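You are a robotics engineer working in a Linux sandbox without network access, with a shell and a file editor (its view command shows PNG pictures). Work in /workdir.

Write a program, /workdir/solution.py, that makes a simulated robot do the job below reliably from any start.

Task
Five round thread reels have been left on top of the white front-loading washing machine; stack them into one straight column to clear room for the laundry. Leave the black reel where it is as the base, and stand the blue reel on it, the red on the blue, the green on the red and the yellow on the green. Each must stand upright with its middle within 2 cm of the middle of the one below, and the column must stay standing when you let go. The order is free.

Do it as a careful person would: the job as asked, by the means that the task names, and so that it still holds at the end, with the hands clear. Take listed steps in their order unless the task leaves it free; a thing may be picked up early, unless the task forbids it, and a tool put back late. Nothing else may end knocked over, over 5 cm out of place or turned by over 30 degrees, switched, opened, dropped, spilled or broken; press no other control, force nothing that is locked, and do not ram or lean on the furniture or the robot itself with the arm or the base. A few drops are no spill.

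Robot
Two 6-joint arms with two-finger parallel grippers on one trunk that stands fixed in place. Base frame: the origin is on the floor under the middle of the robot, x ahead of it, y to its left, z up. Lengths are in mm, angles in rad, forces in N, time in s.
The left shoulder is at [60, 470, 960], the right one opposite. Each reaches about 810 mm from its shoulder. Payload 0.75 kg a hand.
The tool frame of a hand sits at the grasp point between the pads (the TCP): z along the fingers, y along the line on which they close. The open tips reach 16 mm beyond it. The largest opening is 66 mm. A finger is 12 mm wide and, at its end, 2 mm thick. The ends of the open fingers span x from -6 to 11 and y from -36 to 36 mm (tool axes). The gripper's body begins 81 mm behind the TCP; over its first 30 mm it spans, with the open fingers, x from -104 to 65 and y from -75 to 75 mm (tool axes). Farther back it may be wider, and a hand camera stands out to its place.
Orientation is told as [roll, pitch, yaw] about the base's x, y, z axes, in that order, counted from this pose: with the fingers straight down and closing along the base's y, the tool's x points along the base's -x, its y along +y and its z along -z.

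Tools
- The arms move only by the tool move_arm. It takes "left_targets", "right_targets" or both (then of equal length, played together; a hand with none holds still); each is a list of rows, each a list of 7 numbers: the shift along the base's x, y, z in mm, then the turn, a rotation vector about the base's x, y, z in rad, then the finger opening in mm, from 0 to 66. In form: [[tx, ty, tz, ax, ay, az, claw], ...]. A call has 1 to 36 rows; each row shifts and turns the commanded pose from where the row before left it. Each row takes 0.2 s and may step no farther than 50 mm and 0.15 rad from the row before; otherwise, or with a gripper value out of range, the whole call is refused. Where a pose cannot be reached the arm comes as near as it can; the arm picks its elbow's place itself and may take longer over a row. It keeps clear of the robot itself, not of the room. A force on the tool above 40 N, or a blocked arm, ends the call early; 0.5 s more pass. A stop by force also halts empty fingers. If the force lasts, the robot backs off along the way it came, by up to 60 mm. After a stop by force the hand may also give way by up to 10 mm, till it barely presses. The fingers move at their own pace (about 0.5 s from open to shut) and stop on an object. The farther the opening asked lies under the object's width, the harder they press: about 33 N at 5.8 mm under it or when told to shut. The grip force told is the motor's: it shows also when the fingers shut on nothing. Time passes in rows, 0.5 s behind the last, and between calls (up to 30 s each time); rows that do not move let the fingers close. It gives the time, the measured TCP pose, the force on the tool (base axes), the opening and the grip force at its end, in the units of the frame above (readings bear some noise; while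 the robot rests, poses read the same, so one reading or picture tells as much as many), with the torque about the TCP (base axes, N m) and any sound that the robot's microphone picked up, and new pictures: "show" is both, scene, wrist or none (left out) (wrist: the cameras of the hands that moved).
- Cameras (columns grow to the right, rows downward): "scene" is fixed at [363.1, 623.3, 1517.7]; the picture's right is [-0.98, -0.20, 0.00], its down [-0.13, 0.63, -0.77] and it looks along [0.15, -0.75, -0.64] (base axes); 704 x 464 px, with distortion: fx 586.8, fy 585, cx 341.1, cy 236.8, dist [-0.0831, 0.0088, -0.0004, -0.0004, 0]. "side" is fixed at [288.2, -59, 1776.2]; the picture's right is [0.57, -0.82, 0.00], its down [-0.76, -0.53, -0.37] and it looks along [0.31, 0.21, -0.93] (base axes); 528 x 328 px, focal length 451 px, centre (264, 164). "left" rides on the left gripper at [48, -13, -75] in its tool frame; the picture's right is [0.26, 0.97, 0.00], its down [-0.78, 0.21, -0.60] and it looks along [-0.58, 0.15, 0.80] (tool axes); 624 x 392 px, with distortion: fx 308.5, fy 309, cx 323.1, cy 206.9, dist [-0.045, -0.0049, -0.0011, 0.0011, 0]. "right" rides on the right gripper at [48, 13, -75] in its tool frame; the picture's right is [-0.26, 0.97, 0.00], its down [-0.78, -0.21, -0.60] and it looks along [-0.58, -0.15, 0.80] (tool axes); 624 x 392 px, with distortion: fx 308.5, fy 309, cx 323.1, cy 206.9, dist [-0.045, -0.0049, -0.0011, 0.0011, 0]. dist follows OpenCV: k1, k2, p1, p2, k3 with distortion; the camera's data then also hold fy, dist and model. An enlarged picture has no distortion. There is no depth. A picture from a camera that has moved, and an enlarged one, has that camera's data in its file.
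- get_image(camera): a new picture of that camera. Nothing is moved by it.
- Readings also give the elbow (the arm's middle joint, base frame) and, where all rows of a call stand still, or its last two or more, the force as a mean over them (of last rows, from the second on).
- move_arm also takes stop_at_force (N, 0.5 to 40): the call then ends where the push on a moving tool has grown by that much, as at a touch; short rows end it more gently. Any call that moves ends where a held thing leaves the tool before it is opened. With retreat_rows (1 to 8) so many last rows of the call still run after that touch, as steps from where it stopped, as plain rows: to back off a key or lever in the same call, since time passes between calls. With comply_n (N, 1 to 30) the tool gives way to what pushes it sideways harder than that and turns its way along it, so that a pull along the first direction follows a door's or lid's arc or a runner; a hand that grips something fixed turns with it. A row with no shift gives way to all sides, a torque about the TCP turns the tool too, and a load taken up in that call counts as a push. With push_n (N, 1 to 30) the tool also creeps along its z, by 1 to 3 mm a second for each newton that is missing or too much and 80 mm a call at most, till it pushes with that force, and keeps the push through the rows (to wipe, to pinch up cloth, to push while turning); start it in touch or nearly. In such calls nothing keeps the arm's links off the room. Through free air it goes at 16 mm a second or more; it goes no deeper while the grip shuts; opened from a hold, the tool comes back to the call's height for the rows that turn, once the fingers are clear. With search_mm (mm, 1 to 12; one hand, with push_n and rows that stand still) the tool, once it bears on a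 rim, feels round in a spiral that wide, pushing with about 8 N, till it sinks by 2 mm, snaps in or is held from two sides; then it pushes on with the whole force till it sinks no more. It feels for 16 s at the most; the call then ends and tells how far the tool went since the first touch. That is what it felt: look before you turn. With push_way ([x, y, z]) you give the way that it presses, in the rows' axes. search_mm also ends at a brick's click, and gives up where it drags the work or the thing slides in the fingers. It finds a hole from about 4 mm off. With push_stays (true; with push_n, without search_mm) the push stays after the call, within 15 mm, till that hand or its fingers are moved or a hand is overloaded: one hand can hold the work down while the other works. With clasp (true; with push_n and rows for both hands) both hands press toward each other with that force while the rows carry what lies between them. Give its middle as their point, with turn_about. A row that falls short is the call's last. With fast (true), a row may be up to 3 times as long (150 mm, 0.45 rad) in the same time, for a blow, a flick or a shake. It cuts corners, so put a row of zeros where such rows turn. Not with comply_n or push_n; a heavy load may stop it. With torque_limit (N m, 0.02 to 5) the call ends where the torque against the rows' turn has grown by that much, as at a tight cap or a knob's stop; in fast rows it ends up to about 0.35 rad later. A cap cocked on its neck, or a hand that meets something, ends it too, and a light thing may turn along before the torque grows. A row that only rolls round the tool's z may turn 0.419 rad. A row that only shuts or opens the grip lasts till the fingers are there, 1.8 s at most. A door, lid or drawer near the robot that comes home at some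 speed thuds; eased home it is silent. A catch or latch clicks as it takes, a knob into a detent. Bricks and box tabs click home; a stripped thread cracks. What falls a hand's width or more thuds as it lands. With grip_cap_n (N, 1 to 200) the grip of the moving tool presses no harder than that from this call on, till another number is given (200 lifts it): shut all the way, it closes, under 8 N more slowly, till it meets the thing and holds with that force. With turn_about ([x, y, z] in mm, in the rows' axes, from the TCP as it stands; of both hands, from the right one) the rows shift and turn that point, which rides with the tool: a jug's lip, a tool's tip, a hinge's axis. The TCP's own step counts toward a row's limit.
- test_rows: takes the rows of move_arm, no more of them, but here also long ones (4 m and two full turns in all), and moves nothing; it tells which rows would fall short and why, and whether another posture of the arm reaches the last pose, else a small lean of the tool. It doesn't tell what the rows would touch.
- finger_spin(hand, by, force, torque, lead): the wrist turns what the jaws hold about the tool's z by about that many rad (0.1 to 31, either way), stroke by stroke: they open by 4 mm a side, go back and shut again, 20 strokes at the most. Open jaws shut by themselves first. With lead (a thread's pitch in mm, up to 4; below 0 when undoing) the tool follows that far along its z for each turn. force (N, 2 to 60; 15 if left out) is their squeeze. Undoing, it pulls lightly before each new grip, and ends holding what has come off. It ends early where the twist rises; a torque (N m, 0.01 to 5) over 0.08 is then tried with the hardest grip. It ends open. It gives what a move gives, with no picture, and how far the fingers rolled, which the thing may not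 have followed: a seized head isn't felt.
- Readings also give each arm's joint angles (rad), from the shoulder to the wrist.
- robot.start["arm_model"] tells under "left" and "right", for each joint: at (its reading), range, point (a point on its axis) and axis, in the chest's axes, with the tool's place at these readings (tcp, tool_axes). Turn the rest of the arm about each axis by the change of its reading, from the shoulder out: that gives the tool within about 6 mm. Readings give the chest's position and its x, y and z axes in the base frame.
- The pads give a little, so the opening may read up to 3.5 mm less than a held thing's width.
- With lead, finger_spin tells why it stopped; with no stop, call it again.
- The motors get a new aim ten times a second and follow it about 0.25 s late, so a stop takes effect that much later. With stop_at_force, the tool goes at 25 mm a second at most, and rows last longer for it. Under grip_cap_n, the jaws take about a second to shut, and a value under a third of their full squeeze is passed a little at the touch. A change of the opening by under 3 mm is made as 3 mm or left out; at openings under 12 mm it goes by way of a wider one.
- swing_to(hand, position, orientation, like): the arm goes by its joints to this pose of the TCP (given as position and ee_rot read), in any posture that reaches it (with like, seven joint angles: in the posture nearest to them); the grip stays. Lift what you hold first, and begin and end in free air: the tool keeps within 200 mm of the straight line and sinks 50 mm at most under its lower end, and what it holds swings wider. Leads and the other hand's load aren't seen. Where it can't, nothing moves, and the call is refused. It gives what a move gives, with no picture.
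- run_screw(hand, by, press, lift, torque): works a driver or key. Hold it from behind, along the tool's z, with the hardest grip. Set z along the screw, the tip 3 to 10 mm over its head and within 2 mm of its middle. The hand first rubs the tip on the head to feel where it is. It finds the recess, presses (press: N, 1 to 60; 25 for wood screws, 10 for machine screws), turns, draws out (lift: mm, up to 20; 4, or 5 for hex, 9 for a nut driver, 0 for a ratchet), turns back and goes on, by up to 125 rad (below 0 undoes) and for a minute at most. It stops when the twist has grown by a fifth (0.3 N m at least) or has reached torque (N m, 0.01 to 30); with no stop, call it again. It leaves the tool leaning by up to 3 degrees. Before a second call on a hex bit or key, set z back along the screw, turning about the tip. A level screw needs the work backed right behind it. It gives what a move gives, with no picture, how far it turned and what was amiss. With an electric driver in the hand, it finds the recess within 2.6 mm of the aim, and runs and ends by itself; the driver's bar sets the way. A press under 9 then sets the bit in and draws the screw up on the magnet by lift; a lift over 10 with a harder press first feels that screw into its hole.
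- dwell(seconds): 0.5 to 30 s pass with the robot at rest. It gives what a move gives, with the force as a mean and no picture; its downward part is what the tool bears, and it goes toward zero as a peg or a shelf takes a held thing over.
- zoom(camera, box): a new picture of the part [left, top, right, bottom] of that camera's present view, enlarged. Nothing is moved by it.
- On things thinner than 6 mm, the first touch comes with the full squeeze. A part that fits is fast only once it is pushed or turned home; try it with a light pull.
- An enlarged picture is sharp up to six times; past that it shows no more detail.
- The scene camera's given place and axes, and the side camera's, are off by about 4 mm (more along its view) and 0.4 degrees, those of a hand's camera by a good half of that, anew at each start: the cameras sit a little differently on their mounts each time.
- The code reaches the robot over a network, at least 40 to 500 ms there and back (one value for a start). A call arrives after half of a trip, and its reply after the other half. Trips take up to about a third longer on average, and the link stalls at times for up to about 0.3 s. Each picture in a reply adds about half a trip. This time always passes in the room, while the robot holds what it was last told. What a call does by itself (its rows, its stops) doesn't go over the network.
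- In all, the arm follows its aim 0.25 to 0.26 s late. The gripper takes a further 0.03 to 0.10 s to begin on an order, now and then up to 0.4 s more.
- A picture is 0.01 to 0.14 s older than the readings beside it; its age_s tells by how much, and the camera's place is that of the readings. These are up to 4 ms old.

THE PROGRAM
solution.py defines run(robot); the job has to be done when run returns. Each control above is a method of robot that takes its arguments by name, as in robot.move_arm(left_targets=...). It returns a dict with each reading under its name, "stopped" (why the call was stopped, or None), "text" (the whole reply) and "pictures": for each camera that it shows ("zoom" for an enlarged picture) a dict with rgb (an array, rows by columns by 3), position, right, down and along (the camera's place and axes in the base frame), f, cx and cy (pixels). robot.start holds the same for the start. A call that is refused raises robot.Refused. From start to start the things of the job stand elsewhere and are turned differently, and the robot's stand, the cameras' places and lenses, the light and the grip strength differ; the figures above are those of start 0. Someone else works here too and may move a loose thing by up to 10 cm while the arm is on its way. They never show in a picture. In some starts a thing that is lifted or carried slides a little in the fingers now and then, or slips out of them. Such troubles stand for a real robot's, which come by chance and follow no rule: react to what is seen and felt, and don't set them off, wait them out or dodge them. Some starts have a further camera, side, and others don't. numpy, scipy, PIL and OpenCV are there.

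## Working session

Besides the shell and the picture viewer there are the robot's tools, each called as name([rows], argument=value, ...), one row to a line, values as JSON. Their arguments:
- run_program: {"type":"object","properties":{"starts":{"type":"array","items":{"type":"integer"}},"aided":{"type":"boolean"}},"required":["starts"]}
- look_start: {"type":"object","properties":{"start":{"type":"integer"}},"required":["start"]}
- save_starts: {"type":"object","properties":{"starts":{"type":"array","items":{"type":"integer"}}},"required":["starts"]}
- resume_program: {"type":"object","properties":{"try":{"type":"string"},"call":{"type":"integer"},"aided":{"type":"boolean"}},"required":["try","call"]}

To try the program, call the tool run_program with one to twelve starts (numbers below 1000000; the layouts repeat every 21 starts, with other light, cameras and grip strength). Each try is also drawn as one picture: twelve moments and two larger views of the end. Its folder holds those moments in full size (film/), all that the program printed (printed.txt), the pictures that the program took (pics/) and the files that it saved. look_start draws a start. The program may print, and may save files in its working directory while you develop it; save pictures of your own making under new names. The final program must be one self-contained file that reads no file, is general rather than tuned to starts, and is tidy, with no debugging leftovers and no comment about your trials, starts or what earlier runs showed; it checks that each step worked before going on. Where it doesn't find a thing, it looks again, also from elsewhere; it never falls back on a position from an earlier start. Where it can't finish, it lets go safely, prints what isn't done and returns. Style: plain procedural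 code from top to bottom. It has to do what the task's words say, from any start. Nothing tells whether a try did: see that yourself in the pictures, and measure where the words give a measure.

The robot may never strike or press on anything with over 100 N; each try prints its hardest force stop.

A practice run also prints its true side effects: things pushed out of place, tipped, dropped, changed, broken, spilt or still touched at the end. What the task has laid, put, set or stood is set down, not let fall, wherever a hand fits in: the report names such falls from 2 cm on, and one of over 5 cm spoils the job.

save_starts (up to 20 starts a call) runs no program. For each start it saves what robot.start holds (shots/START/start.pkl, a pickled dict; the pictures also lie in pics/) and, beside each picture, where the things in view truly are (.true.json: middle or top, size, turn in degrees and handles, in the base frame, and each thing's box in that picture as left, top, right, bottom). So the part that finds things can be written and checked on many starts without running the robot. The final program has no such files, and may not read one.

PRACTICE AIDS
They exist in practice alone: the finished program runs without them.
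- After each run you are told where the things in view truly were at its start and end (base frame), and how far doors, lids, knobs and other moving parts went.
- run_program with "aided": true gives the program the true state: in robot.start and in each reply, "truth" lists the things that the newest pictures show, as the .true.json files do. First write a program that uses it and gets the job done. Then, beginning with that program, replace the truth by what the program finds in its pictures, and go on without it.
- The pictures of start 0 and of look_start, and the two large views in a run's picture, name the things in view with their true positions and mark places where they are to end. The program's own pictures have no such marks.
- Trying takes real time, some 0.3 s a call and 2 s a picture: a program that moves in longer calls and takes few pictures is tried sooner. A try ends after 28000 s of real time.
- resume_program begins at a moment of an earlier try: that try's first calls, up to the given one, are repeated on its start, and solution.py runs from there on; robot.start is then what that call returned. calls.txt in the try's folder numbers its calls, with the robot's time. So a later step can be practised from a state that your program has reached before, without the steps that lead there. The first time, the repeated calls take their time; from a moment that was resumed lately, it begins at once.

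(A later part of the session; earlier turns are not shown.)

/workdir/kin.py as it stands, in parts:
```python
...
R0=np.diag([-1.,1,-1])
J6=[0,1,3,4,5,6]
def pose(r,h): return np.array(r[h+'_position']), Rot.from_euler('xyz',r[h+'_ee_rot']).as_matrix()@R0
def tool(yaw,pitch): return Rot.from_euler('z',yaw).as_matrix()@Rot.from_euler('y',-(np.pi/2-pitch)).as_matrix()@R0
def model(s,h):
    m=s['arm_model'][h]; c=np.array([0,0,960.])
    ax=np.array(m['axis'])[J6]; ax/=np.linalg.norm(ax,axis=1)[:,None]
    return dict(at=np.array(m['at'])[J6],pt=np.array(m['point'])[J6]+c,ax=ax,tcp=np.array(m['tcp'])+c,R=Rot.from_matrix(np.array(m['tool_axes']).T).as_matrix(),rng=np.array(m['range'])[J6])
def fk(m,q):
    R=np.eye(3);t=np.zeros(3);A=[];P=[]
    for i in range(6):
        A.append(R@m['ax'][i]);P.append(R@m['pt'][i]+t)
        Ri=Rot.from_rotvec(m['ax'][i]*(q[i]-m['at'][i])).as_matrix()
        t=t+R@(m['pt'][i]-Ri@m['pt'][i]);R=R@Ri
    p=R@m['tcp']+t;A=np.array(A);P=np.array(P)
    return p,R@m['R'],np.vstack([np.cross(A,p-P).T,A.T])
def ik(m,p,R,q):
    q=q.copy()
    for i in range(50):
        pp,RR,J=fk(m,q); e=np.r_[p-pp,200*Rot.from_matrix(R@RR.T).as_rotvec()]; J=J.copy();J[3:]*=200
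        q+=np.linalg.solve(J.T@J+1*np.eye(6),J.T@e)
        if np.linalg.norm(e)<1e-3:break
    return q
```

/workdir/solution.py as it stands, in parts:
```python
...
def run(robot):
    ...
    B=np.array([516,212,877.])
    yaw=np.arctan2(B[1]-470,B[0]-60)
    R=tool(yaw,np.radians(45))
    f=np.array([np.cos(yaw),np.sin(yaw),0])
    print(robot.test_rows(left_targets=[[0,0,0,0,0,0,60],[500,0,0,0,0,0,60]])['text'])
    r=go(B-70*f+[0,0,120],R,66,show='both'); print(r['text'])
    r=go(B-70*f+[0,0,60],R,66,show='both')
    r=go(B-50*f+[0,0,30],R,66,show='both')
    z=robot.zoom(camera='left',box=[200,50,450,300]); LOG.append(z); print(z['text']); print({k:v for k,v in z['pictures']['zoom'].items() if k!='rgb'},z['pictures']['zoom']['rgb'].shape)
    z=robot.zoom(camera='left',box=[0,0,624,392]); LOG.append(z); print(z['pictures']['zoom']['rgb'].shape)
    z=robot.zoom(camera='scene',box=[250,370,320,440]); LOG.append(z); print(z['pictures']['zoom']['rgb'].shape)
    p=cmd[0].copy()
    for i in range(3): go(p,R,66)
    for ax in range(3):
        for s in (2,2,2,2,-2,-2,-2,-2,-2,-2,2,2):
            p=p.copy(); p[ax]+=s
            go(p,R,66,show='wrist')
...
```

```bash
cd /workdir; cat > vis.py <<'E'
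import numpy as np, cv2
from scipy.spatial.transform import Rotation as Rot
RF, H = 16.0, 55.0
RB, HB = 14.5, 24.5

def unit(v): return v/np.linalg.norm(v)

def project(pic, pts):
    d=np.atleast_2d(pts)-pic['position']
    z=np.maximum(d@pic['along'],1.0)
    x,y=d@pic['right']/z,d@pic['down']/z
    if 'dist' in pic:
        k1,k2,p1,p2,k3=pic['dist']
        r2=np.minimum(x*x+y*y,2.5)
        k=1+r2*(k1+r2*(k2+r2*k3))
        x,y=x*k+2*p1*x*y+p2*(r2+2*x*x),y*k+p1*(r2+2*y*y)+2*p2*x*y
    return np.c_[pic['cx']+pic['f']*x-0.5,pic['cy']+pic.get('fy',pic['f'])*y-0.5]

def outline(eye,c,a,n=24,rb=None,hb=None,beyond=None):
    rb=rb or RB; hb=hb or HB
    h=(eye-c)@a
    u=eye-c-h*a; d=np.linalg.norm(u); u=u/d; v=np.cross(a,u)
    co=min(rb/d,0.99); si=np.sqrt(1-co*co)
    t=np.linspace(-hb+2,hb-2,n)[:,None]
    th=np.linspace(-1,1,n)[:,None]*min(1.05,np.arccos(co)-0.25)
    P=[c+t*a+rb*(co*u+s*si*v) for s in (-1,1)]
    N=[np.tile(-0*u+s*(co*v*0+v),(n,1)) for s in (-1,1)]
    T=[np.tile(a,(n,1))]*2
    for s in (-1,1):
        r=RF if s*h>hb else rb
        P.append(c+s*hb*a+r*(np.cos(th)*u+np.sin(th)*v))
        N.append(np.tile(s*a,(n,1)))
        T.append(-np.sin(th)*u+np.cos(th)*v)
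    return np.vstack(P),np.vstack(T),np.vstack(N)

def edges(pic,img,P,T,N,w):
    p=project(pic,P); t=project(pic,P+0.5*T)-p; o=project(pic,P+0.5*N)-p
    n=np.c_[t[:,1],-t[:,0]]; n/=np.linalg.norm(n,axis=1)[:,None]; n*=np.sign((n*o).sum(1))[:,None]
    s=np.arange(-w-3,w+3.01,0.5)
    xy=(p[:,None]+s[None,:,None]*n[:,None]).astype(np.float32)
    prof=cv2.remap(img,xy[...,0],xy[...,1],cv2.INTER_LINEAR,borderMode=cv2.BORDER_REPLICATE)
    g=np.linalg.norm(prof[:,4:]-prof[:,:-4],axis=2)
    k=g[:,4:-4].argmax(1)+4
    i=np.arange(len(p))
    off=np.clip(0.5*(g[i,k-1]-g[i,k+1])/np.minimum(g[i,k-1]-2*g[i,k]+g[i,k+1],-1e-6),-1,1)
    e=p+(s[k+2]+0.5*off)[:,None]*n
    ok=(e[:,0]>2)&(e[:,1]>2)&(e[:,0]<img.shape[1]-3)&(e[:,1]<img.shape[0]-3)&(g[i,k]>20)
    return e,n,ok
E
cat > /tmp/c.py <<'E'
import pickle,sys; sys.path.insert(0,'/workdir')
from kin import *; from vis import *
from scipy.optimize import least_squares
np.set_printoptions(suppress=True,precision=2,linewidth=200)
L=pickle.load(open('runs/003_start0/log.pkl','rb'))
def fit(pic,free=False,c=None):
    img=pic['rgb'].astype(np.float32)
    if c is None:
      c=np.array([516,212,877.5])
    m=((img[...,2]>1.6*img[...,0])&(img[...,2]>1.3*img[...,1])&(img[...,2]>40)).astype(np.uint8)
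    n,lab,st,ce=cv2.connectedComponentsWithStats(m); p=project(pic,c)[0]
    k=1+np.argmax(st[1:,4]/(1+np.linalg.norm(ce[1:]-p,axis=1)))
    z=(c-pic['position'])@pic['along']; c=c+(ce[k]-p)@np.array([pic['right'],pic['down']])*z/pic['f']
    x=np.r_[c,0,0,RB,HB]
    def geo(x): return outline(pic['position'],x[:3],unit(np.r_[x[3:5],1]),rb=x[5],hb=x[6])
    for w in (10,6,3,2,2):
        e,n,ok=edges(pic,img,*geo(x),w)
        def res(x): return np.r_[((project(pic,geo(x)[0])-e)*n).sum(1)[ok],(x[5]-RB)*(0.01 if free and w<5 else 100),(x[6]-HB)*100,x[3:5]*2]
        r=least_squares(res,x,loss='cauchy',f_scale=0.5 if w<5 else 2,x_scale=[1,1,1,.02,.02,1,1]); x=r.x
    return x,np.median(abs(r.fun)),e,ok
for r in L[:12]+L[12::2]:
    for k,pic in r['pictures'].items():
        if k=='scene': continue
        x,m,e,ok=fit(pic,True)
        x2,m2,e,ok=fit(pic)
        print(k,x[:3]-[516,212,877.5],np.degrees(x[3:5]),x[5:],round(m,2),ok.sum(),'| fixed',x2[:3]-[516,212,877.5],np.degrees(x2[3:5]),round(m2,2))
E
python3 /tmp/c.py; python3 -c "
import cv2,numpy as np
a=cv2.imread('runs/003_start0/pics/005_zoom.png')[30:270,260:440];b=cv2.imread('runs/003_start0/pics/007_zoom.png')[70:430,230:500]
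cv2.imwrite('view/a.png',np.hstack([cv2.resize(a,None,fx=3,fy=3,interpolation=cv2.INTER_NEAREST),cv2.resize(b,None,fx=2,fy=2,interpolation=cv2.INTER_NEAREST)]))"
```

```text
left [-2.64  9.17 -0.7 ] [-2.49  4.95] [14.  24.5] 0.17 51 | fixed [ 1.82  7.14 -7.91] [1.73 3.63] 0.16
left [-80.97  44.1   59.99] [3.88 2.29] [ 5.93 24.5 ] 0.12 96 | fixed [  5.49  11.68 -12.61] [3.96 2.48] 0.13
left [ 4.33 12.31 -7.42] [2.42 2.76] [14.27 24.5 ] 0.09 96 | fixed [ 6.28 11.63 -8.49] [3.98 2.26] 0.13
zoom [ 12.15   8.75 -14.95] [5.78 1.66] [15.3 24.5] 0.2 75 | fixed [  4.87  11.36 -10.46] [4.04 2.26] 0.13
zoom [ 4.03 11.98 -5.97] [2.7  2.71] [14.3 24.5] 0.1 96 | fixed [ 5.67 11.4  -6.88] [4.18 2.17] 0.13
zoom [-103.66  283.19  438.43] [ 2.73 -7.91] [ 4.65 24.5 ] 0.35 38 | fixed [  1.97   9.03 -30.15] [ 0.08 -1.85] 0.32
left [ 4.62 12.82 -5.9 ] [2.91 2.65] [14.29 24.5 ] 0.09 96 | fixed [ 6.4  12.19 -6.91] [4.49 2.17] 0.14
left [ 5.65 13.44 -6.03] [2.98 2.66] [14.33 24.5 ] 0.12 96 | fixed [ 6.99 12.97 -6.77] [4.09 2.26] 0.16
left [ 5.5  13.97 -5.74] [2.67 2.84] [14.29 24.5 ] 0.11 96 | fixed [ 7.25 13.33 -6.74] [4.12 2.42] 0.13
left [ 5.99 13.75 -6.05] [3.06 2.71] [14.36 24.5 ] 0.13 96 | fixed [ 7.2  13.33 -6.75] [4.09 2.39] 0.13
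left [ 5.55 13.43 -5.89] [2.95 2.67] [14.33 24.5 ] 0.11 96 | fixed [ 6.95 12.92 -6.7 ] [4.09 2.34] 0.14
left [ 3.28 12.81 -5.47] [2.4  2.72] [14.2 24.5] 0.11 96 | fixed [ 5.68 11.93 -6.76] [4.44 2.08] 0.13
left [ 3.64 11.91 -5.92] [2.83 2.56] [14.27 24.5 ] 0.09 96 | fixed [ 5.51 11.24 -6.89] [4.51 2.03] 0.13
left [ 4.29 13.38 -5.61] [2.42 2.66] [14.22 24.5 ] 0.09 96 | fixed [ 6.51 12.59 -6.76] [4.48 2.02] 0.16
left [ 6.28 13.25 -5.91] [3.44 2.59] [14.38 24.5 ] 0.11 96 | fixed [ 7.28 12.9  -6.43] [4.34 2.3 ] 0.1
left [ 6.57 13.68 -5.21] [2.99 2.87] [14.36 24.5 ] 0.13 96 | fixed [ 7.64 13.26 -5.76] [3.94 2.54] 0.16
left [ 6.32 13.39 -5.41] [2.97 2.76] [14.36 24.5 ] 0.1 96 | fixed [ 7.49 12.92 -6.02] [4.02 2.42] 0.12
left [ 6.16 13.54 -6.06] [3.51 2.51] [14.37 24.5 ] 0.12 96 | fixed [ 7.16 13.18 -6.59] [4.44 2.2 ] 0.15
left [ 4.09 12.2  -4.98] [2.16 2.79] [14.23 24.5 ] 0.11 96 | fixed [ 6.22 11.46 -6.1 ] [4.03 2.21] 0.14
left [ 4.86 12.73 -5.95] [2.88 2.51] [14.34 24.5 ] 0.09 96 | fixed [ 6.22 12.28 -6.7 ] [4.1 2.1] 0.1
left [ 5.67 14.38 -6.48] [3.27 2.43] [14.31 24.5 ] 0.11 96 | fixed [ 7.23 13.83 -7.31] [4.7  2.05] 0.16
left [ 6.21 15.2  -6.54] [3.15 2.41] [14.34 24.5 ] 0.12 96 | fixed [ 7.5  14.76 -7.22] [4.29 2.1 ] 0.12
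left [ 5.73 13.81 -5.84] [2.78 2.68] [14.32 24.5 ] 0.12 96 | fixed [ 7.19 13.3  -6.63] [4.08 2.33] 0.12
left [ 3.38 12.83 -5.24] [2.18 2.87] [14.18 24.5 ] 0.11 96 | fixed [ 6.1  11.87 -6.73] [4.54 2.14] 0.15
left [ 3.62 11.71 -5.24] [2.26 2.92] [14.23 24.5 ] 0.1 96 | fixed [ 5.94 10.87 -6.52] [4.22 2.24] 0.13
left [ 5.55 12.91 -6.43] [3.43 2.42] [14.38 24.5 ] 0.11 96 | fixed [ 6.46 12.58 -6.95] [4.25 2.17] 0.12
```

View /workdir/view/a.png

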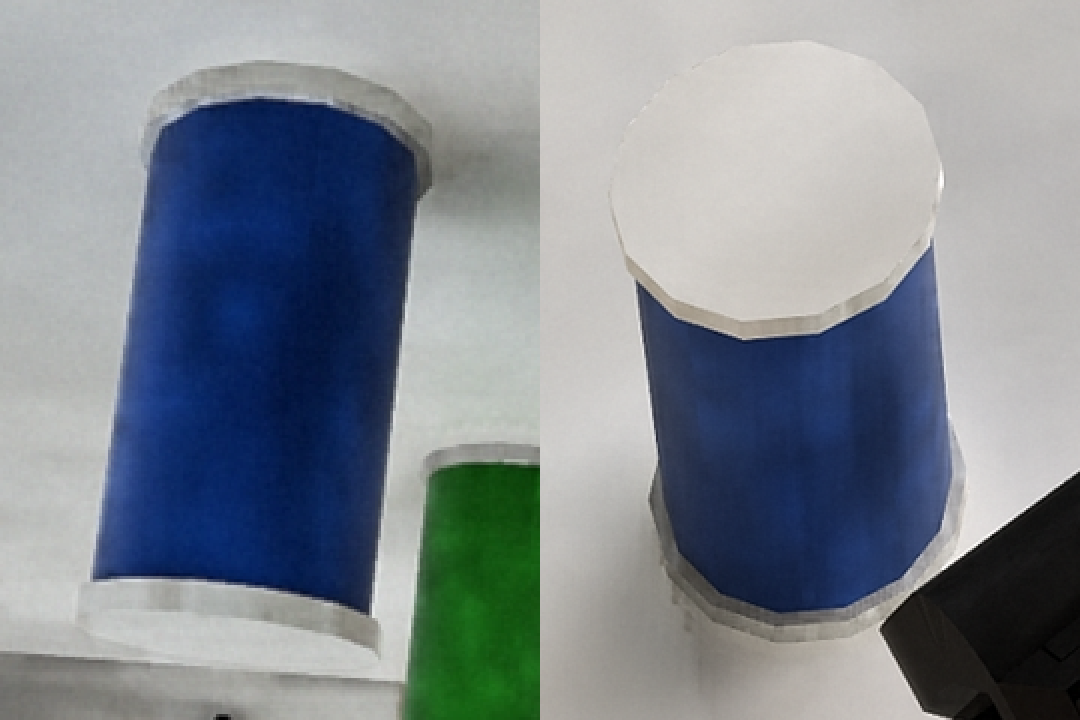

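```bash
cd /workdir
cat > solution.py <<'E'
import numpy as np, pickle, time
from scipy.spatial.transform import Rotation as Rot
E
sed -n '3,$p' kin.py >> solution.py; cat >> solution.py <<'E'
LOG=[]
def run(robot):
    s=robot.start
    rng=np.random.default_rng(1)
    for h,sg in (('left',1),('right',-1)):
        cmd=[pose(s,h)[0],R0.copy()]; home=list(cmd)
        def go(p,R,op=66,step=30,**k):
            d=p-cmd[0]; w=Rot.from_matrix(R@cmd[1].T).as_rotvec()
            n=int(max(1,np.ceil(np.linalg.norm(d)/step),np.ceil(np.linalg.norm(w)/0.12)))
            r=getattr(robot,'move_arm')(**{h+'_targets':[[float(x) for x in (*(d/n),*(w/n),op)]]*n},**k)
            cmd[0]=p; cmd[1]=R
            LOG.append((h,p,R,r))
            return r
        m=model(s,h)
        for P,pit in ((np.array([540,sg*60,1000.]),45),(np.array([580,0,1090.]),30)):
            R=tool(np.arctan2(P[1]-sg*470,P[0]-60),np.radians(pit))
            r=go(P,R)
            q0=ik(m,P,R,np.array(r[h+'_joint angles'])[J6])
            amp=np.array([14,28,20,20,20,20])*1e-3
            for i in range(14):
                p,RR,_=fk(m,q0+amp*rng.choice([-1,1,-1,1,0.3,-0.3],6))
                go(p,RR)
        if h=='left' and abs(s['pictures']['scene']['position'][0]-363.1)<1:
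            P=np.array([520,60,1020.])
            for cam,ax,op in (('scene',1,66),('scene',0,66),('scene',0,30)):
                pic=s['pictures'][cam]; v=pic['position']-P; v/=np.linalg.norm(v)
                z=np.array([1,-0.1,-0.1]); z=z-v*(z@v); z/=np.linalg.norm(z)
                R=np.c_[np.cross(v,z),v,z] if ax==1 else np.c_[-v,np.cross(z,-v),z]
                r=go(P,R,op)
                d=P-60*z-pic['position']; u=pic['cx']+pic['f']*(d@pic['right'])/(d@pic['along']); w=pic['cy']+pic['f']*(d@pic['down'])/(d@pic['along'])
                zz=robot.zoom(camera=cam,box=[int(u-130),int(w-105),int(u+130),int(w+105)]); LOG.append(('zoom',r,zz))
        go(*home)
    pickle.dump((s,LOG),open('log.pkl','wb'))
E
```

```text
(no output)
```

run_program(starts=[0,3,8])

```text
start 0: the program ran to its end; ended at 80 s after 68 calls; force stops 0; side effects: none; picture: runs/004_start0/film.png
truly, at the start (base frame, mm): thread reel middle [516.0, 212.0, 877.0], turned -73.0 degrees; thread reel middle [589.0, 24.0, 877.0], turned -98.0 degrees; thread reel middle [528.0, -104.0, 877.0], turned 92.0 degrees; thread reel middle [637.0, 216.0, 877.0], turned 111.0 degrees; thread reel middle [655.0, -143.0, 877.0], turned -61.0 degrees; cork middle [480.0, -168.0, 865.0], turned -90.0 degrees; washing machine soap drawer middle [463.0, 155.0, 770.0], slid to 0.0 (shut 0.0, open 200.0); washing machine program dial middle [372.0, -25.0, 776.0], turned to 0.0 degrees (shut 0.0, open 315.0); washing machine power button middle [380.0, -180.0, 760.0], slid to -0.0 (shut 0.0, open 2.0); washing machine start button middle [380.0, -285.0, 760.0], slid to -0.0 (shut 0.0, open 2.0)
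truly, at the end (base frame, mm): thread reel middle [516.0, 212.0, 877.0], turned -73.0 degrees; thread reel middle [589.0, 24.0, 877.0], turned -98.0 degrees; thread reel middle [528.0, -104.0, 877.0], turned 92.0 degrees; thread reel middle [637.0, 216.0, 877.0], turned 111.0 degrees; thread reel middle [655.0, -143.0, 877.0], turned -61.0 degrees; cork middle [480.0, -168.0, 865.0], turned -90.0 degrees; washing machine program dial middle [372.0, -25.0, 776.0], turned to 0.0 degrees (shut 0.0, open 315.0); washing machine soap drawer middle [463.0, 155.0, 770.0], slid to 0.0 (shut 0.0, open 200.0); washing machine power button middle [380.0, -180.0, 760.0], slid to -0.0 (shut 0.0, open 2.0); washing machine start button middle [380.0, -285.0, 760.0], slid to -0.0 (shut 0.0, open 2.0)
truly, parts that move: washing machine soap drawer slides from 0 (shut) to 200 (open) mm: 0 at the start, 0 to 0 on the way, 0 at the end; washing machine program dial turns from 0 (shut) to 315 (open) degrees: 0 at the start, 0 to 0 on the way, 0 at the end; washing machine power button slides from 0 (shut) to 2 (open) mm: -0 at the start, -0 to -0 on the way, -0 at the end; washing machine start button slides from 0 (shut) to 2 (open) mm: -0 at the start, -0 to -0 on the way, -0 at the end

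start 3: the program ran to its end; ended at 65 s after 62 calls; force stops 0; side effects: none; picture: runs/004_start3/film.png
truly, at the start (base frame, mm): thread reel middle [471.0, 112.0, 877.0], turned 169.0 degrees; thread reel middle [548.0, 38.0, 877.0], turned -142.0 degrees; thread reel middle [467.0, -200.0, 877.0], turned -2.0 degrees; thread reel middle [599.0, 99.0, 877.0], turned -86.0 degrees; thread reel middle [601.0, -202.0, 877.0], turned 107.0 degrees; cork middle [421.0, -250.0, 865.0], turned -90.0 degrees; washing machine program dial middle [372.0, -25.0, 776.0], turned to 0.0 degrees (shut 0.0, open 315.0); washing machine power button middle [380.0, -180.0, 760.0], slid to -0.0 (shut 0.0, open 2.0); washing machine soap drawer middle [463.0, 155.0, 770.0], slid to 0.0 (shut 0.0, open 200.0); washing machine start button middle [380.0, -285.0, 760.0], slid to -0.0 (shut 0.0, open 2.0)
truly, at the end (base frame, mm): thread reel middle [471.0, 112.0, 877.0], turned 169.0 degrees; thread reel middle [548.0, 38.0, 877.0], turned -142.0 degrees; thread reel middle [467.0, -200.0, 877.0], turned -2.0 degrees; thread reel middle [599.0, 99.0, 877.0], turned -86.0 degrees; thread reel middle [601.0, -202.0, 877.0], turned 107.0 degrees; cork middle [421.0, -250.0, 865.0], turned -90.0 degrees; washing machine program dial middle [372.0, -25.0, 776.0], turned to 0.0 degrees (shut 0.0, open 315.0); washing machine power button middle [380.0, -180.0, 760.0], slid to -0.0 (shut 0.0, open 2.0); washing machine soap drawer middle [463.0, 155.0, 770.0], slid to 0.0 (shut 0.0, open 200.0); washing machine start button middle [380.0, -285.0, 760.0], slid to -0.0 (shut 0.0, open 2.0)
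truly, parts that move: washing machine program dial turns from 0 (shut) to 315 (open) degrees: 0 at the start, 0 to 0 on the way, 0 at the end; washing machine power button slides from 0 (shut) to 2 (open) mm: -0 at the start, -0 to -0 on the way, -0 at the end; washing machine soap drawer slides from 0 (shut) to 200 (open) mm: 0 at the start, 0 to 0 on the way, 0 at the end; washing machine start button slides from 0 (shut) to 2 (open) mm: -0 at the start, -0 to -0 on the way, -0 at the end

start 8: the program ran to its end; ended at 70 s after 62 calls; force stops 0; side effects: none; picture: runs/004_start8/film.png
truly, at the start (base frame, mm): thread reel middle [534.0, 62.0, 877.0], turned 19.0 degrees; thread reel middle [588.0, -42.0, 877.0], turned -33.0 degrees; thread reel middle [514.0, -190.0, 877.0], turned -31.0 degrees; thread reel middle [648.0, 38.0, 877.0], turned -106.0 degrees; thread reel middle [638.0, -202.0, 877.0], turned -81.0 degrees; washing machine program dial middle [372.0, -25.0, 776.0], turned to 0.0 degrees (shut 0.0, open 315.0); washing machine power button middle [380.0, -180.0, 760.0], slid to -0.0 (shut 0.0, open 2.0); cork middle [480.0, -293.0, 865.0], turned -90.0 degrees; washing machine start button middle [380.0, -285.0, 760.0], slid to -0.0 (shut 0.0, open 2.0)
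truly, at the end (base frame, mm): thread reel middle [534.0, 62.0, 877.0], turned 19.0 degrees; thread reel middle [588.0, -42.0, 877.0], turned -33.0 degrees; thread reel middle [514.0, -190.0, 877.0], turned -31.0 degrees; thread reel middle [648.0, 38.0, 877.0], turned -106.0 degrees; thread reel middle [638.0, -202.0, 877.0], turned -81.0 degrees; washing machine program dial middle [372.0, -25.0, 776.0], turned to 0.0 degrees (shut 0.0, open 315.0); washing machine power button middle [380.0, -180.0, 760.0], slid to -0.0 (shut 0.0, open 2.0); cork middle [480.0, -293.0, 865.0], turned -90.0 degrees; washing machine start button middle [380.0, -285.0, 760.0], slid to -0.0 (shut 0.0, open 2.0)
truly, parts that move: washing machine program dial turns from 0 (shut) to 315 (open) degrees: 0 at the start, 0 to 0 on the way, 0 at the end; washing machine power button slides from 0 (shut) to 2 (open) mm: -0 at the start, -0 to -0 on the way, -0 at the end; washing machine start button slides from 0 (shut) to 2 (open) mm: -0 at the start, -0 to -0 on the way, -0 at the end; washing machine soap drawer slides from 0 (shut) to 200 (open) mm: 0 at the start, 0 to 0 on the way, 0 at the end
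```

```bash
cd /workdir; cat > /tmp/d.py <<'E'
import pickle,sys; sys.path.insert(0,'/workdir')
from kin import *; from vis import *
np.set_printoptions(suppress=True,precision=1,linewidth=200)
for st in (0,3,8):
    s,L=pickle.load(open(f'runs/004_start{st}/log.pkl','rb'))
    for h in ('left','right'):
        m=model(s,h); E=[l for l in L if l[0]==h]
        for b in (0,15):
            Q=[];C=[];fe=[]
            for _,p,R,r in E[b:b+15]:
                q=np.array(r[h+'_joint angles'])[J6]; pp,RR=pose(r,h); fe.append(fk(m,q)[0]-pp)
                Q.append(ik(m,pp,RR,q)); C.append(ik(m,p,R,q))
            Q=np.array(Q)*1e3;C=np.array(C)*1e3; lead=(C-Q)[1:]; dq=np.diff(Q,axis=0)
            hi=np.array([np.median(lead[dq[:,j]>4,j]) for j in range(6)]);lo=np.array([np.median(lead[dq[:,j]<-4,j]) for j in range(6)])
            sd=np.array([np.std(np.r_[lead[dq[:,j]>4,j]-hi[j],lead[dq[:,j]<-4,j]-lo[j]]) for j in range(6)])
            print(st,h,'q5 %.2f'%(Q[0,4]/1e3),'half',(hi-lo)/2,'mid',(hi+lo)/2,'sd',sd,'fk',np.mean(fe,0))
s,L=pickle.load(open(f'runs/004_start0/log.pkl','rb'))
ims=[]
for i,(_,r,z) in enumerate([l for l in L if l[0]=='zoom']):
    pic=z['pictures']['zoom']; im=pic['rgb'][:,:,::-1].copy(); p,R=pose(r,'left')
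    im=(255*(im/255.)**0.6).astype(np.uint8)
    a=R[:,0] if i==0 else R[:,1]
    for u in range(-100,101,20):
        x=project(pic,[p+u*a+20*R[:,2],p+u*a-200*R[:,2]]).astype(int); cv2.line(im,tuple(x[0]),tuple(x[1]),(0,0,255) if u==0 else (0,200,0),1); cv2.putText(im,str(u),tuple(x[0]-[25,0]),0,0.4,(255,0,0),1)
    for w in range(-200,21,20):
        x=project(pic,[p-100*a+w*R[:,2],p+100*a+w*R[:,2]]).astype(int); cv2.line(im,tuple(x[0]),tuple(x[1]),(0,0,255) if w==0 else (0,200,0),1)
    ims.append(cv2.resize(im,None,fx=1,fy=1))
cv2.imwrite('view/a.png',np.hstack(ims))
E
python3 /tmp/d.py
```

```text
0 left q5 0.63 half [ 3.7 20.6  6.3 -0.3  2.1  0.2] mid [  1.5 -15.2  -6.7 -11.   -8.7  12.1] sd [2.1 2.4 5.4 5.8 4.5 5.4] fk [0.1 0.  0. ]
0 left q5 0.64 half [ 2.7 20.7  1.2  1.8  4.7  1.5] mid [  4.3 -23.6  -2.  -17.6 -12.   17.6] sd [1.4 4.1 6.1 3.8 6.7 4.4] fk [0.1 0.2 0.1]
0 right q5 0.63 half [ 2.7 23.9  5.7  0.7  2.8  1.8] mid [  5.  -13.4  -4.6 -16.8 -13.6  17.8] sd [1.4 0.7 4.3 4.3 6.  5.2] fk [ 0.  -0.3 -0.1]
0 right q5 0.63 half [ 2.8  nan  3.3  2.3 -2.7  4. ] mid [  6.9   nan   3.1 -24.4 -14.6  27.7] sd [ 1.7 12.1  8.6  2.8  7.8  5.5] fk [ 0.1 -0.2  0. ]
3 left q5 0.63 half [ 1.5 24.7  1.7 -0.9  1.9 -0.1] mid [  3.4 -16.   -0.2 -21.2 -15.8  24.9] sd [1.4 1.9 7.2 5.9 5.2 4.8] fk [-0.2 -0.1 -0.1]
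3 left q5 0.64 half [ 1.1 25.9 -1.4  1.7  2.5  1. ] mid [  5.5 -23.2   5.8 -24.9 -15.1  25.1] sd [1.7 2.9 5.3 6.4 5.8 5.7] fk [-0.1 -0.1 -0.4]
3 right q5 0.63 half [ 3.1 20.9  6.6 -3.2  3.7 -1.1] mid [  3.7 -14.5  -7.7 -13.4  -9.1  16.3] sd [1.8 3.3 5.3 6.4 4.1 3.5] fk [-0.2 -0.  -0.2]
3 right q5 0.63 half [ 1.9 22.3  3.5  0.7  3.3  4.2] mid [  4.6 -19.5  -8.5 -16.2  -4.9  19.9] sd [1.3 2.2 8.  5.9 5.6 5.3] fk [ 0.1 -0.   0.1]
8 left q5 0.65 half [ 3.2 22.9  7.1  3.4  2.5  1.9] mid [  4.1 -28.1  26.9 -23.2 -51.2  21.6] sd [1.7 1.9 5.  4.5 3.5 6. ] fk [-0.  0. -0.]
8 left q5 0.67 half [ 3.5 23.9  0.7  2.   3.5  5.2] mid [  4.2 -48.9  50.2 -20.9 -63.2  20.5] sd [1.7 2.2 3.  6.4 6.4 4.8] fk [-0.  -0.  -0.1]
8 right q5 0.63 half [ 1.9 23.   6.7  0.   1.2  0.3] mid [  3.9 -17.8  -1.3 -16.3 -12.1  16.9] sd [1.  2.5 4.3 4.6 4.  4.2] fk [ 0.1 -0.1 -0. ]
8 right q5 0.62 half [ 2.1 18.7  0.3 -1.   2.3 -0.7] mid [  3.1 -22.3  -0.7 -18.2  -7.8  15.9] sd [ 1.4 11.1  9.8  4.5  3.3  6.4] fk [-0.1  0.1  0.1]
numpy/_core/fromnumeric.py:3860: RuntimeWarning: Mean of empty slice.
  return _methods._mean(a, axis=axis, dtype=dtype,
numpy/_core/_methods.py:144: RuntimeWarning: invalid value encountered in scalar divide
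  ret = ret.dtype.type(ret / rcount)
```

View /workdir/view/a.png

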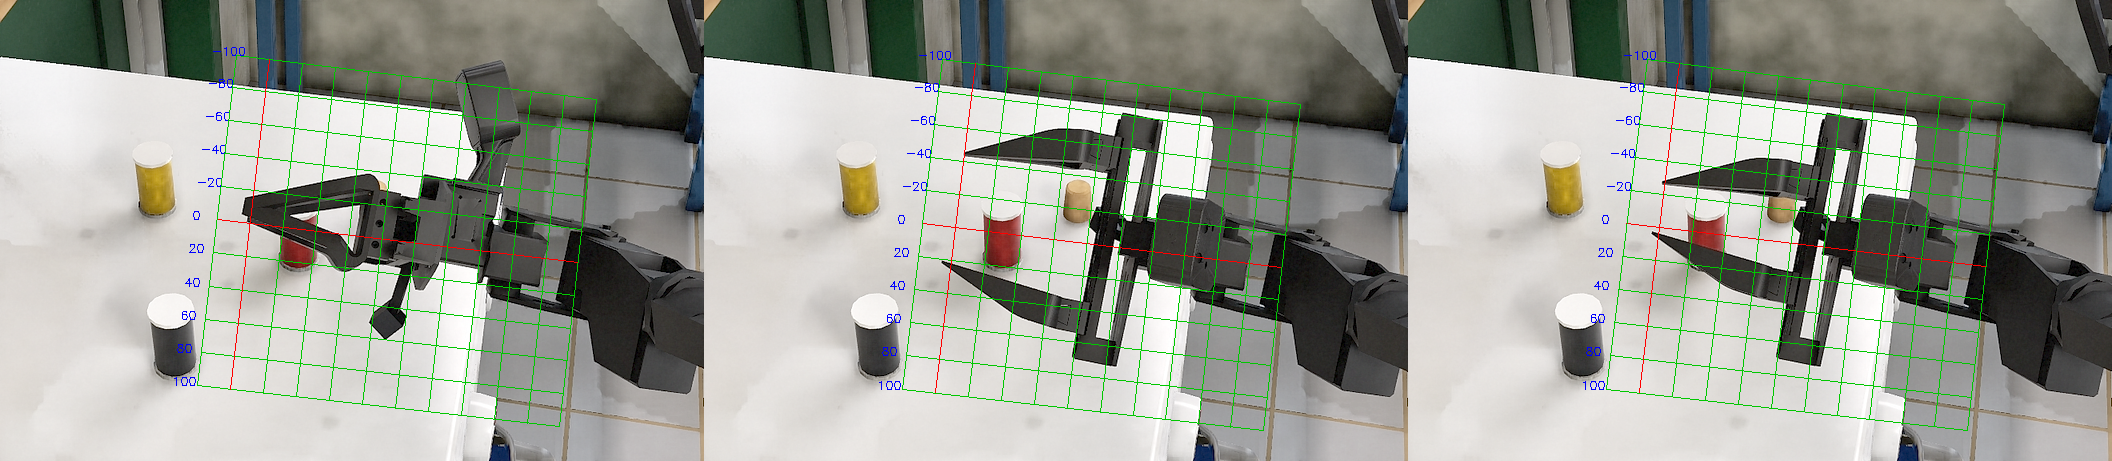

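```bash
cd /workdir; cat > /tmp/e.py <<'E'
import pickle,sys; sys.path.insert(0,'/workdir')
from kin import *; from vis import *
np.set_printoptions(suppress=True,precision=0,linewidth=200,formatter={'float':lambda x:'%4.0f'%x})
for st,h,b in ((0,'left',0),(0,'right',15),(8,'left',15)):
    s,L=pickle.load(open(f'runs/004_start{st}/log.pkl','rb'))
    print(st,h,s[h+'_position'],s[h+'_ee_rot'],s[h+'_ft_force'])
    m=model(s,h); E=[l for l in L if l[0]==h]
    Q=[];C=[];T=[];D=[]
    for _,p,R,r in E[b:b+15]:
        q=np.array(r[h+'_joint angles'])[J6]; pp,RR=pose(r,h)
        Q.append(ik(m,pp,RR,q)); C.append(ik(m,p,R,q)); J=fk(m,q)[2].copy(); J[:3]/=1000
        T.append(J.T@np.r_[r[h+'_ft_force'],r[h+'_ft_torque']]); D.append(pp-p)
    Q=np.array(Q)*1e3;C=np.array(C)*1e3
    for i in range(15): print('cmd',C[i]-C[0],'q',Q[i]-C[0],'lead',C[i]-Q[i],'tau*10',T[i]*10,'err',D[i])
for i in range(0,40,3):
    s=pickle.load(open(f'shots/{i}/start.pkl','rb')); print(i,s['left_position'],s['left_ee_rot'],s['right_position'],s['right_ee_rot'])
E
python3 /tmp/e.py
```

```text
0 left [307.6, 176.3, 1072.1] [0.01, 0.009, -0.002] [-0.1, 1.0, -1.0]
cmd [   0    0    0    0    0    0] q [   0   -5   15    6   21   -3] lead [  -0    5  -15   -6  -21    3] tau*10 [   2   12   56   -0   37   -1] err [  -5    3   -6]
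cmd [ -14   28    6   -6  -20  -20] q [ -10   22    8    2  -10  -22] lead [  -4    6   -2   -8  -10    2] tau*10 [   7  -32  -26    3   -7    1] err [  -4   -1    2]
cmd [   4   -8   20   20   -6  -20] q [  -0   22   14   24    5  -29] lead [   5  -30    6   -4  -11    9] tau*10 [  -2   -2  -45   -1  -32   -1] err [   2    2  -18]
cmd [  14    8   20  -20   20   20] q [   9   21   20   -9   21   10] lead [   5  -12   -0  -11   -1   10] tau*10 [  -4  -10  -35   -0  -24    0] err [   1    2   -8]
cmd [ -14  -28   -6    6   -6   20] q [ -16   12   -2   20   14    0] lead [   2  -40   -4  -14  -20   20] tau*10 [   2   35   18   -1    6   -1] err [  -1    1  -30]
cmd [   4   28  -20    6  -20   20] q [  -3   23   -7   25   -4    1] lead [   7    5  -13  -19  -16   19] tau*10 [   1   16   59   -1   38   -1] err [  -2    5   -4]
cmd [ -14  -28   -6  -20  -20  -20] q [ -12    4   -3   -9  -11  -24] lead [  -2  -32   -3  -11   -9    4] tau*10 [   7   -1  -55    2  -33    1] err [  -2   -2  -23]
cmd [  -4   28   20   20  -20    6] q [ -10   23   20   25   -9   -6] lead [   6    5    0   -5  -11   12] tau*10 [  -3  -35  -33   -2  -11   -1] err [   1    3    2]
cmd [ -14   28  -20  -20  -20   -6] q [ -16   23    1    4  -12  -24] lead [   2    5  -21  -24   -8   18] tau*10 [   4   16   55    2   34    1] err [  -5    2   -7]
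cmd [   4   -8  -20    6   20   20] q [  -1   23   -2   14   21   10] lead [   5  -31  -18   -8   -1   10] tau*10 [  -2   43   29   -2    6   -1] err [  -0    3  -27]
cmd [  -4   28    6  -20   20   -6] q [  -3   23    7   -6   28  -19] lead [  -1    5   -1  -14   -8   13] tau*10 [   3  -25  -23    1  -11    0] err [  -3   -1    2]
cmd [ -14   28   20  -20  -20   20] q [ -12   23   23  -10   -9    5] lead [  -2    5   -3  -10  -11   15] tau*10 [  -3  -36  -36   -1  -13   -0] err [  -3   -0    1]
cmd [ -14    8  -20   20    6   -6] q [ -15   23   -6   40   13  -25] lead [   1  -14  -14  -20   -7   19] tau*10 [   5   33   47    0   21   -0] err [  -4    1  -16]
cmd [ -14  -28    6   20   -6  -20] q [ -15    8   -1   31   13  -31] lead [   1  -36    7  -11  -19   11] tau*10 [  -3   -8  -61   -0  -37    0] err [  -0   -1  -22]
cmd [ -14  -28  -20   20    6   -6] q [ -16    7   -3   33   13  -25] lead [   2  -35  -17  -13   -7   19] tau*10 [   3   52   38   -1   13   -1] err [  -2    1  -30]
0 right [274.3, -95.5, 1101.2] [-0.011, 0.005, 0.001] [-0.9, -0.2, -0.2]
cmd [   0    0    0    0    0    0] q [  -9   -2   10   29   14  -31] lead [   9    2  -10  -29  -14   31] tau*10 [  -7    9   45   -2   34   -0] err [   0   -4   -5]
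cmd [ -14  -28  -20   20  -20   20] q [ -18   -2  -11   42   -2   -9] lead [   4  -26   -9  -22  -18   29] tau*10 [   8   45   49   -1   29   -2] err [   1    1  -26]
cmd [  14   28    6   20   -6   20] q [   5   17   15   43   -4   -6] lead [   9   11   -9  -23   -2   26] tau*10 [  -5  -33  -31   -1  -17   -1] err [   1   -4    4]
cmd [ -14   -8   -6    6  -20    6] q [ -18   18   14   33   -9  -18] lead [   4  -26  -20  -27  -11   24] tau*10 [   5   45   45    1   24    0] err [   1    1  -29]
cmd [   4    8    6   20  -20   -6] q [  -7   16   14   49  -11  -38] lead [  11   -8   -8  -29   -9   32] tau*10 [  -0   14   29   -1   19   -1] err [   3   -4  -11]
cmd [  -4    8  -20   20   20  -20] q [  -9   19  -14   52   34  -44] lead [   5  -11   -6  -32  -14   24] tau*10 [   3   44   67    1   41    1] err [  -1   -0  -12]
cmd [ -14  -28   20   20   20  -20] q [ -21   18    6   50   36  -50] lead [   7  -46   14  -30  -16   30] tau*10 [  -1   15  -31    1  -32    0] err [   5    2  -28]
cmd [  -4   28   20    6   -6   20] q [ -16   21   17   36    7  -19] lead [  12    7    3  -30  -13   39] tau*10 [  -8  -44  -41   -0  -18    1] err [   2   -5    4]
cmd [  -4    8    6   20   -6  -20] q [ -14   27    1   39   18  -35] lead [  10  -18    5  -19  -24   15] tau*10 [  -1   34   57    0   36    1] err [   3   -3  -14]
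cmd [ -14   -8  -20  -20    6   20] q [ -19   28  -34    9   34  -14] lead [   5  -37   14  -29  -28   34] tau*10 [   2   36   38    1   20    0] err [   2    2  -24]
cmd [  14   -8    6  -20   -6    6] q [   4   26   -4    4    4  -12] lead [  10  -34   10  -24  -10   18] tau*10 [  -1    4  -28    1  -25    1] err [   6   -0  -21]
cmd [   4   28   -6  -20   -6   20] q [   1   32   -8    1   11   -9] lead [   3   -4    2  -21  -17   29] tau*10 [   9    3   40    1   34   -1] err [  -1   -1   -5]
cmd [ -14   -8   20  -20   -6   -6] q [ -15   32   10   -1    8  -22] lead [   1  -41   10  -19  -14   16] tau*10 [   4   -7  -53    2  -40    1] err [   2    4  -26]
cmd [ -14   28    6    6   20   20] q [ -19   31   14   28   18  -10] lead [   5   -3   -8  -22    2   30] tau*10 [  10  -24  -38    1  -25   -1] err [   0   -1   -6]
cmd [  14   28  -20  -20    6   -6] q [   5   34  -17    6   24  -25] lead [   9   -6   -3  -26  -18   19] tau*10 [  -7   30   66    0   46    1] err [   1   -4   -8]
8 left [349.5, 693.3, 1092.7] [-0.021, 0.03, 0.002] [0.9, 0.7, -0.5]
cmd [   0    0    0    0    0    0] q [  -9   15  -26   27   53  -23] lead [   9  -15   26  -27  -53   23] tau*10 [  -2   23   62   -2   45   -1] err [   0    3   -8]
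cmd [  14   28    6   20  -20   -6] q [   6   51  -37   39   46  -24] lead [   8  -23   43  -19  -66   18] tau*10 [   1   15   55   -2   45   -2] err [   1    3   -7]
cmd [  14   28    6   20   -6    6] q [   7   52  -39   41   49  -20] lead [   7  -24   45  -21  -55   26] tau*10 [  -6    4   18   -2   13   -1] err [   2    1   -5]
cmd [ -14  -28   20    6  -20    6] q [ -13   47  -41   27   48  -10] lead [  -1  -75   61  -21  -68   16] tau*10 [  -4   16  -19    0  -20    1] err [   3   -7  -36]
cmd [   4    8   -6   20   20    6] q [  -3   46  -56   36   80  -12] lead [   7  -37   50  -16  -60   18] tau*10 [  -2   21   36   -2   24   -1] err [   3    1  -13]
cmd [ -14   28  -20  -20   20   -6] q [ -18   55  -72   13   83  -29] lead [   4  -27   52  -33  -63   23] tau*10 [   6   27   65    2   47    1] err [  -0   -1   -6]
cmd [   4   -8   -6   -6   20  -20] q [  -5   55  -74   15   93  -35] lead [   9  -64   68  -21  -73   15] tau*10 [  -1    8  -16   -0  -18    0] err [   6   -1  -25]
cmd [  14   28   -6  -20   -6   20] q [   6   56  -73    5   69   -9] lead [   8  -28   67  -25  -75   29] tau*10 [  -9  -20   -4   -1    6    1] err [   2    2   -1]
cmd [  14    8  -20   -6   -6   20] q [   7   56  -73    9   59    2] lead [   7  -48   53  -15  -65   18] tau*10 [  -2  -13  -36   -2  -26   -1] err [   4    0  -20]
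cmd [ -14   28    6   20   -6    6] q [ -14   59  -47   37   56  -10] lead [   0  -31   53  -17  -62   16] tau*10 [   0  -28  -38   -0  -24   -0] err [  -1   -2   -7]
cmd [  -4   -8   -6  -20  -20  -20] q [  -9   55  -52   -1   48  -33] lead [   5  -63   46  -19  -68   13] tau*10 [  -4   53   36   -1   16    0] err [   4   -2  -35]
cmd [ -14   -8    6  -20   20   20] q [ -15   56  -51    7   74   -4] lead [   1  -64   57  -27  -54   24] tau*10 [  -1  -14  -58    0  -48    0] err [   3   -6  -27]
cmd [  -4  -28  -20    6  -20   -6] q [ -12   43  -70   25   57  -21] lead [   8  -71   50  -19  -77   15] tau*10 [  -8   52   35   -2   15   -0] err [   6   -1  -39]
cmd [  -4    8  -20   -6  -20   20] q [ -13   43  -71   29   43  -12] lead [   8  -34   51  -35  -63   32] tau*10 [  -6  -31  -47   -0  -29    0] err [   2    0  -11]
cmd [  14   28    6    6   -6   20] q [   4   44  -43   35   46   -6] lead [  10  -16   49  -29  -52   26] tau*10 [  -7  -30  -25   -1  -13    0] err [   3    2    3]
0 [307.6, 176.3, 1072.1] [0.01, 0.009, -0.002] [274.3, -95.5, 1101.2] [-0.011, 0.005, 0.001]
3 [275.7, 90.7, 1080.0] [0.009, 0.005, -0.002] [308.3, -174.3, 1118.0] [-0.01, 0.007, 0.002]
6 [263.8, 121.3, 1080.0] [0.01, 0.007, 0.0] [315.0, -162.5, 1081.2] [-0.007, 0.005, 0.002]
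9 [340.0, 704.1, 1066.2] [-0.022, 0.03, 0.002] [267.2, -113.9, 1080.2] [-0.011, 0.007, -0.002]
12 [309.5, 735.7, 1060.1] [-0.026, 0.024, 0.002] [268.3, -109.6, 1118.0] [-0.009, 0.004, 0.002]
15 [354.6, 684.9, 1067.4] [-0.021, 0.028, 0.002] [257.4, -133.5, 1128.4] [-0.005, 0.005, 0.0]
18 [337.2, 707.4, 1067.2] [-0.024, 0.03, 0.0] [307.2, -176.0, 1109.5] [-0.007, 0.007, 0.0]
21 [309.9, 172.8, 1071.8] [0.009, 0.007, -0.002] [269.7, -107.1, 1072.3] [-0.01, 0.004, 0.002]
24 [274.7, 94.0, 1110.4] [0.009, 0.005, -0.002] [271.5, -102.5, 1079.2] [-0.011, 0.005, 0.002]
27 [277.8, 82.9, 1079.3] [0.011, 0.007, 0.0] [267.1, -113.2, 1113.4] [-0.011, 0.005, 0.002]
30 [339.9, 704.0, 1066.5] [-0.023, 0.031, 0.002] [262.9, -123.2, 1080.6] [-0.009, 0.005, -0.002]
33 [309.8, 735.9, 1059.9] [-0.026, 0.024, 0.0] [272.5, -99.6, 1071.4] [-0.009, 0.005, 0.004]
36 [354.5, 684.9, 1067.9] [-0.021, 0.028, 0.002] [341.2, -242.6, 1081.0] [-0.007, 0.007, 0.002]
39 [261.0, 127.0, 1081.0] [0.01, 0.004, -0.002] [307.9, -174.6, 1080.3] [-0.009, 0.007, 0.0]
```

```bash
cd /workdir
cat > /tmp/f.py <<'E'
import pickle,sys,json,glob; sys.path.insert(0,'/workdir')
from kin import *; from vis import *
np.set_printoptions(suppress=True,precision=2,linewidth=200)
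names=['blue','black','red','green','yellow','cork']
def truth(i):
    T=[]
    for f in sorted(glob.glob(f'shots/{i}/pics/*.true.json'),key=lambda f:'scene' not in f):
        for t in json.load(open(f))['things']:
            if 'size' in t and t['centre'] not in T: T.append(t['centre'])
    return np.array(T)
S={n:[] for n in names}; tiles=[]
for i in range(40):
    s=pickle.load(open(f'shots/{i}/start.pkl','rb')); T=truth(i); row=[]
    for cam in ('scene','side'):
        pic=s['pictures'][cam]
        for n,c in zip(names,T):
            p=project(pic,c)[0].round().astype(int)
            im=cv2.copyMakeBorder(pic['rgb'],200,200,200,200,0)[p[1]+200-24:p[1]+200+24,p[0]+200-18:p[0]+200+18]
            if im.shape[:2]!=(48,36): im=np.zeros((48,36,3),np.uint8)
            row.append(im)
            if cam=='scene':
                hsv=cv2.cvtColor(im.astype(np.float32)/255,cv2.COLOR_RGB2HSV)
                m=(hsv[...,1]>0.35) if n!='black' else hsv[...,2]<0.4
                if m.sum()>10: 
                    h=(hsv[...,0][m]+60)%360-60
                    S[n].append([np.median(h),np.median(hsv[...,1][m]),np.median(hsv[...,2][m]),np.median(hsv[...,2]),np.median(hsv[...,1]),m.sum()])
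    tiles.append(np.hstack(row))
for n in names: print(n,len(S[n]),np.min(S[n],0),np.median(S[n],0),np.max(S[n],0))
im=np.hstack([np.vstack(tiles[k:k+14]+[tiles[0]*0]*(14-len(tiles[k:k+14]))) for k in (0,14,28)])
cv2.imwrite('view/a.png',cv2.resize(im[:,:,::-1],None,fx=1.4,fy=1.4))
E
python3 /tmp/f.py
```

```text
blue 40 [218.92   0.49   0.19   0.62   0.01  44.  ] [221.82   0.7    0.31   0.79   0.04 254.  ] [224.21   0.88   0.5    0.99   0.11 518.  ]
black 40 [ 0.    0.05  0.05  0.43  0.   66.  ] [ 46.5    0.13   0.1    0.77   0.05 353.  ] [222.86   0.37   0.2    1.     0.13 751.  ]
red 40 [-10.     0.46   0.21   0.55   0.    43.  ] [  1.88   0.72   0.36   0.83   0.04 321.  ] [ 34.67   0.84   0.61   1.     0.12 540.  ]
green 40 [101.63   0.4    0.16   0.43   0.02  53.  ] [114.92   0.61   0.29   0.76   0.05 271.5 ] [131.61   0.8    0.46   0.99   0.26 572.  ]
yellow 40 [38.01  0.49  0.22  0.36  0.01 40.  ] [ 42.4    0.82   0.48   0.76   0.06 340.  ] [ 49.22   0.9    0.75   0.97   0.19 578.  ]
cork 37 [ 0.    0.42  0.17  0.    0.   57.  ] [ 32.26   0.57   0.47   0.87   0.03 216.  ] [ 42.35   0.77   0.77   1.     0.13 533.  ]
```

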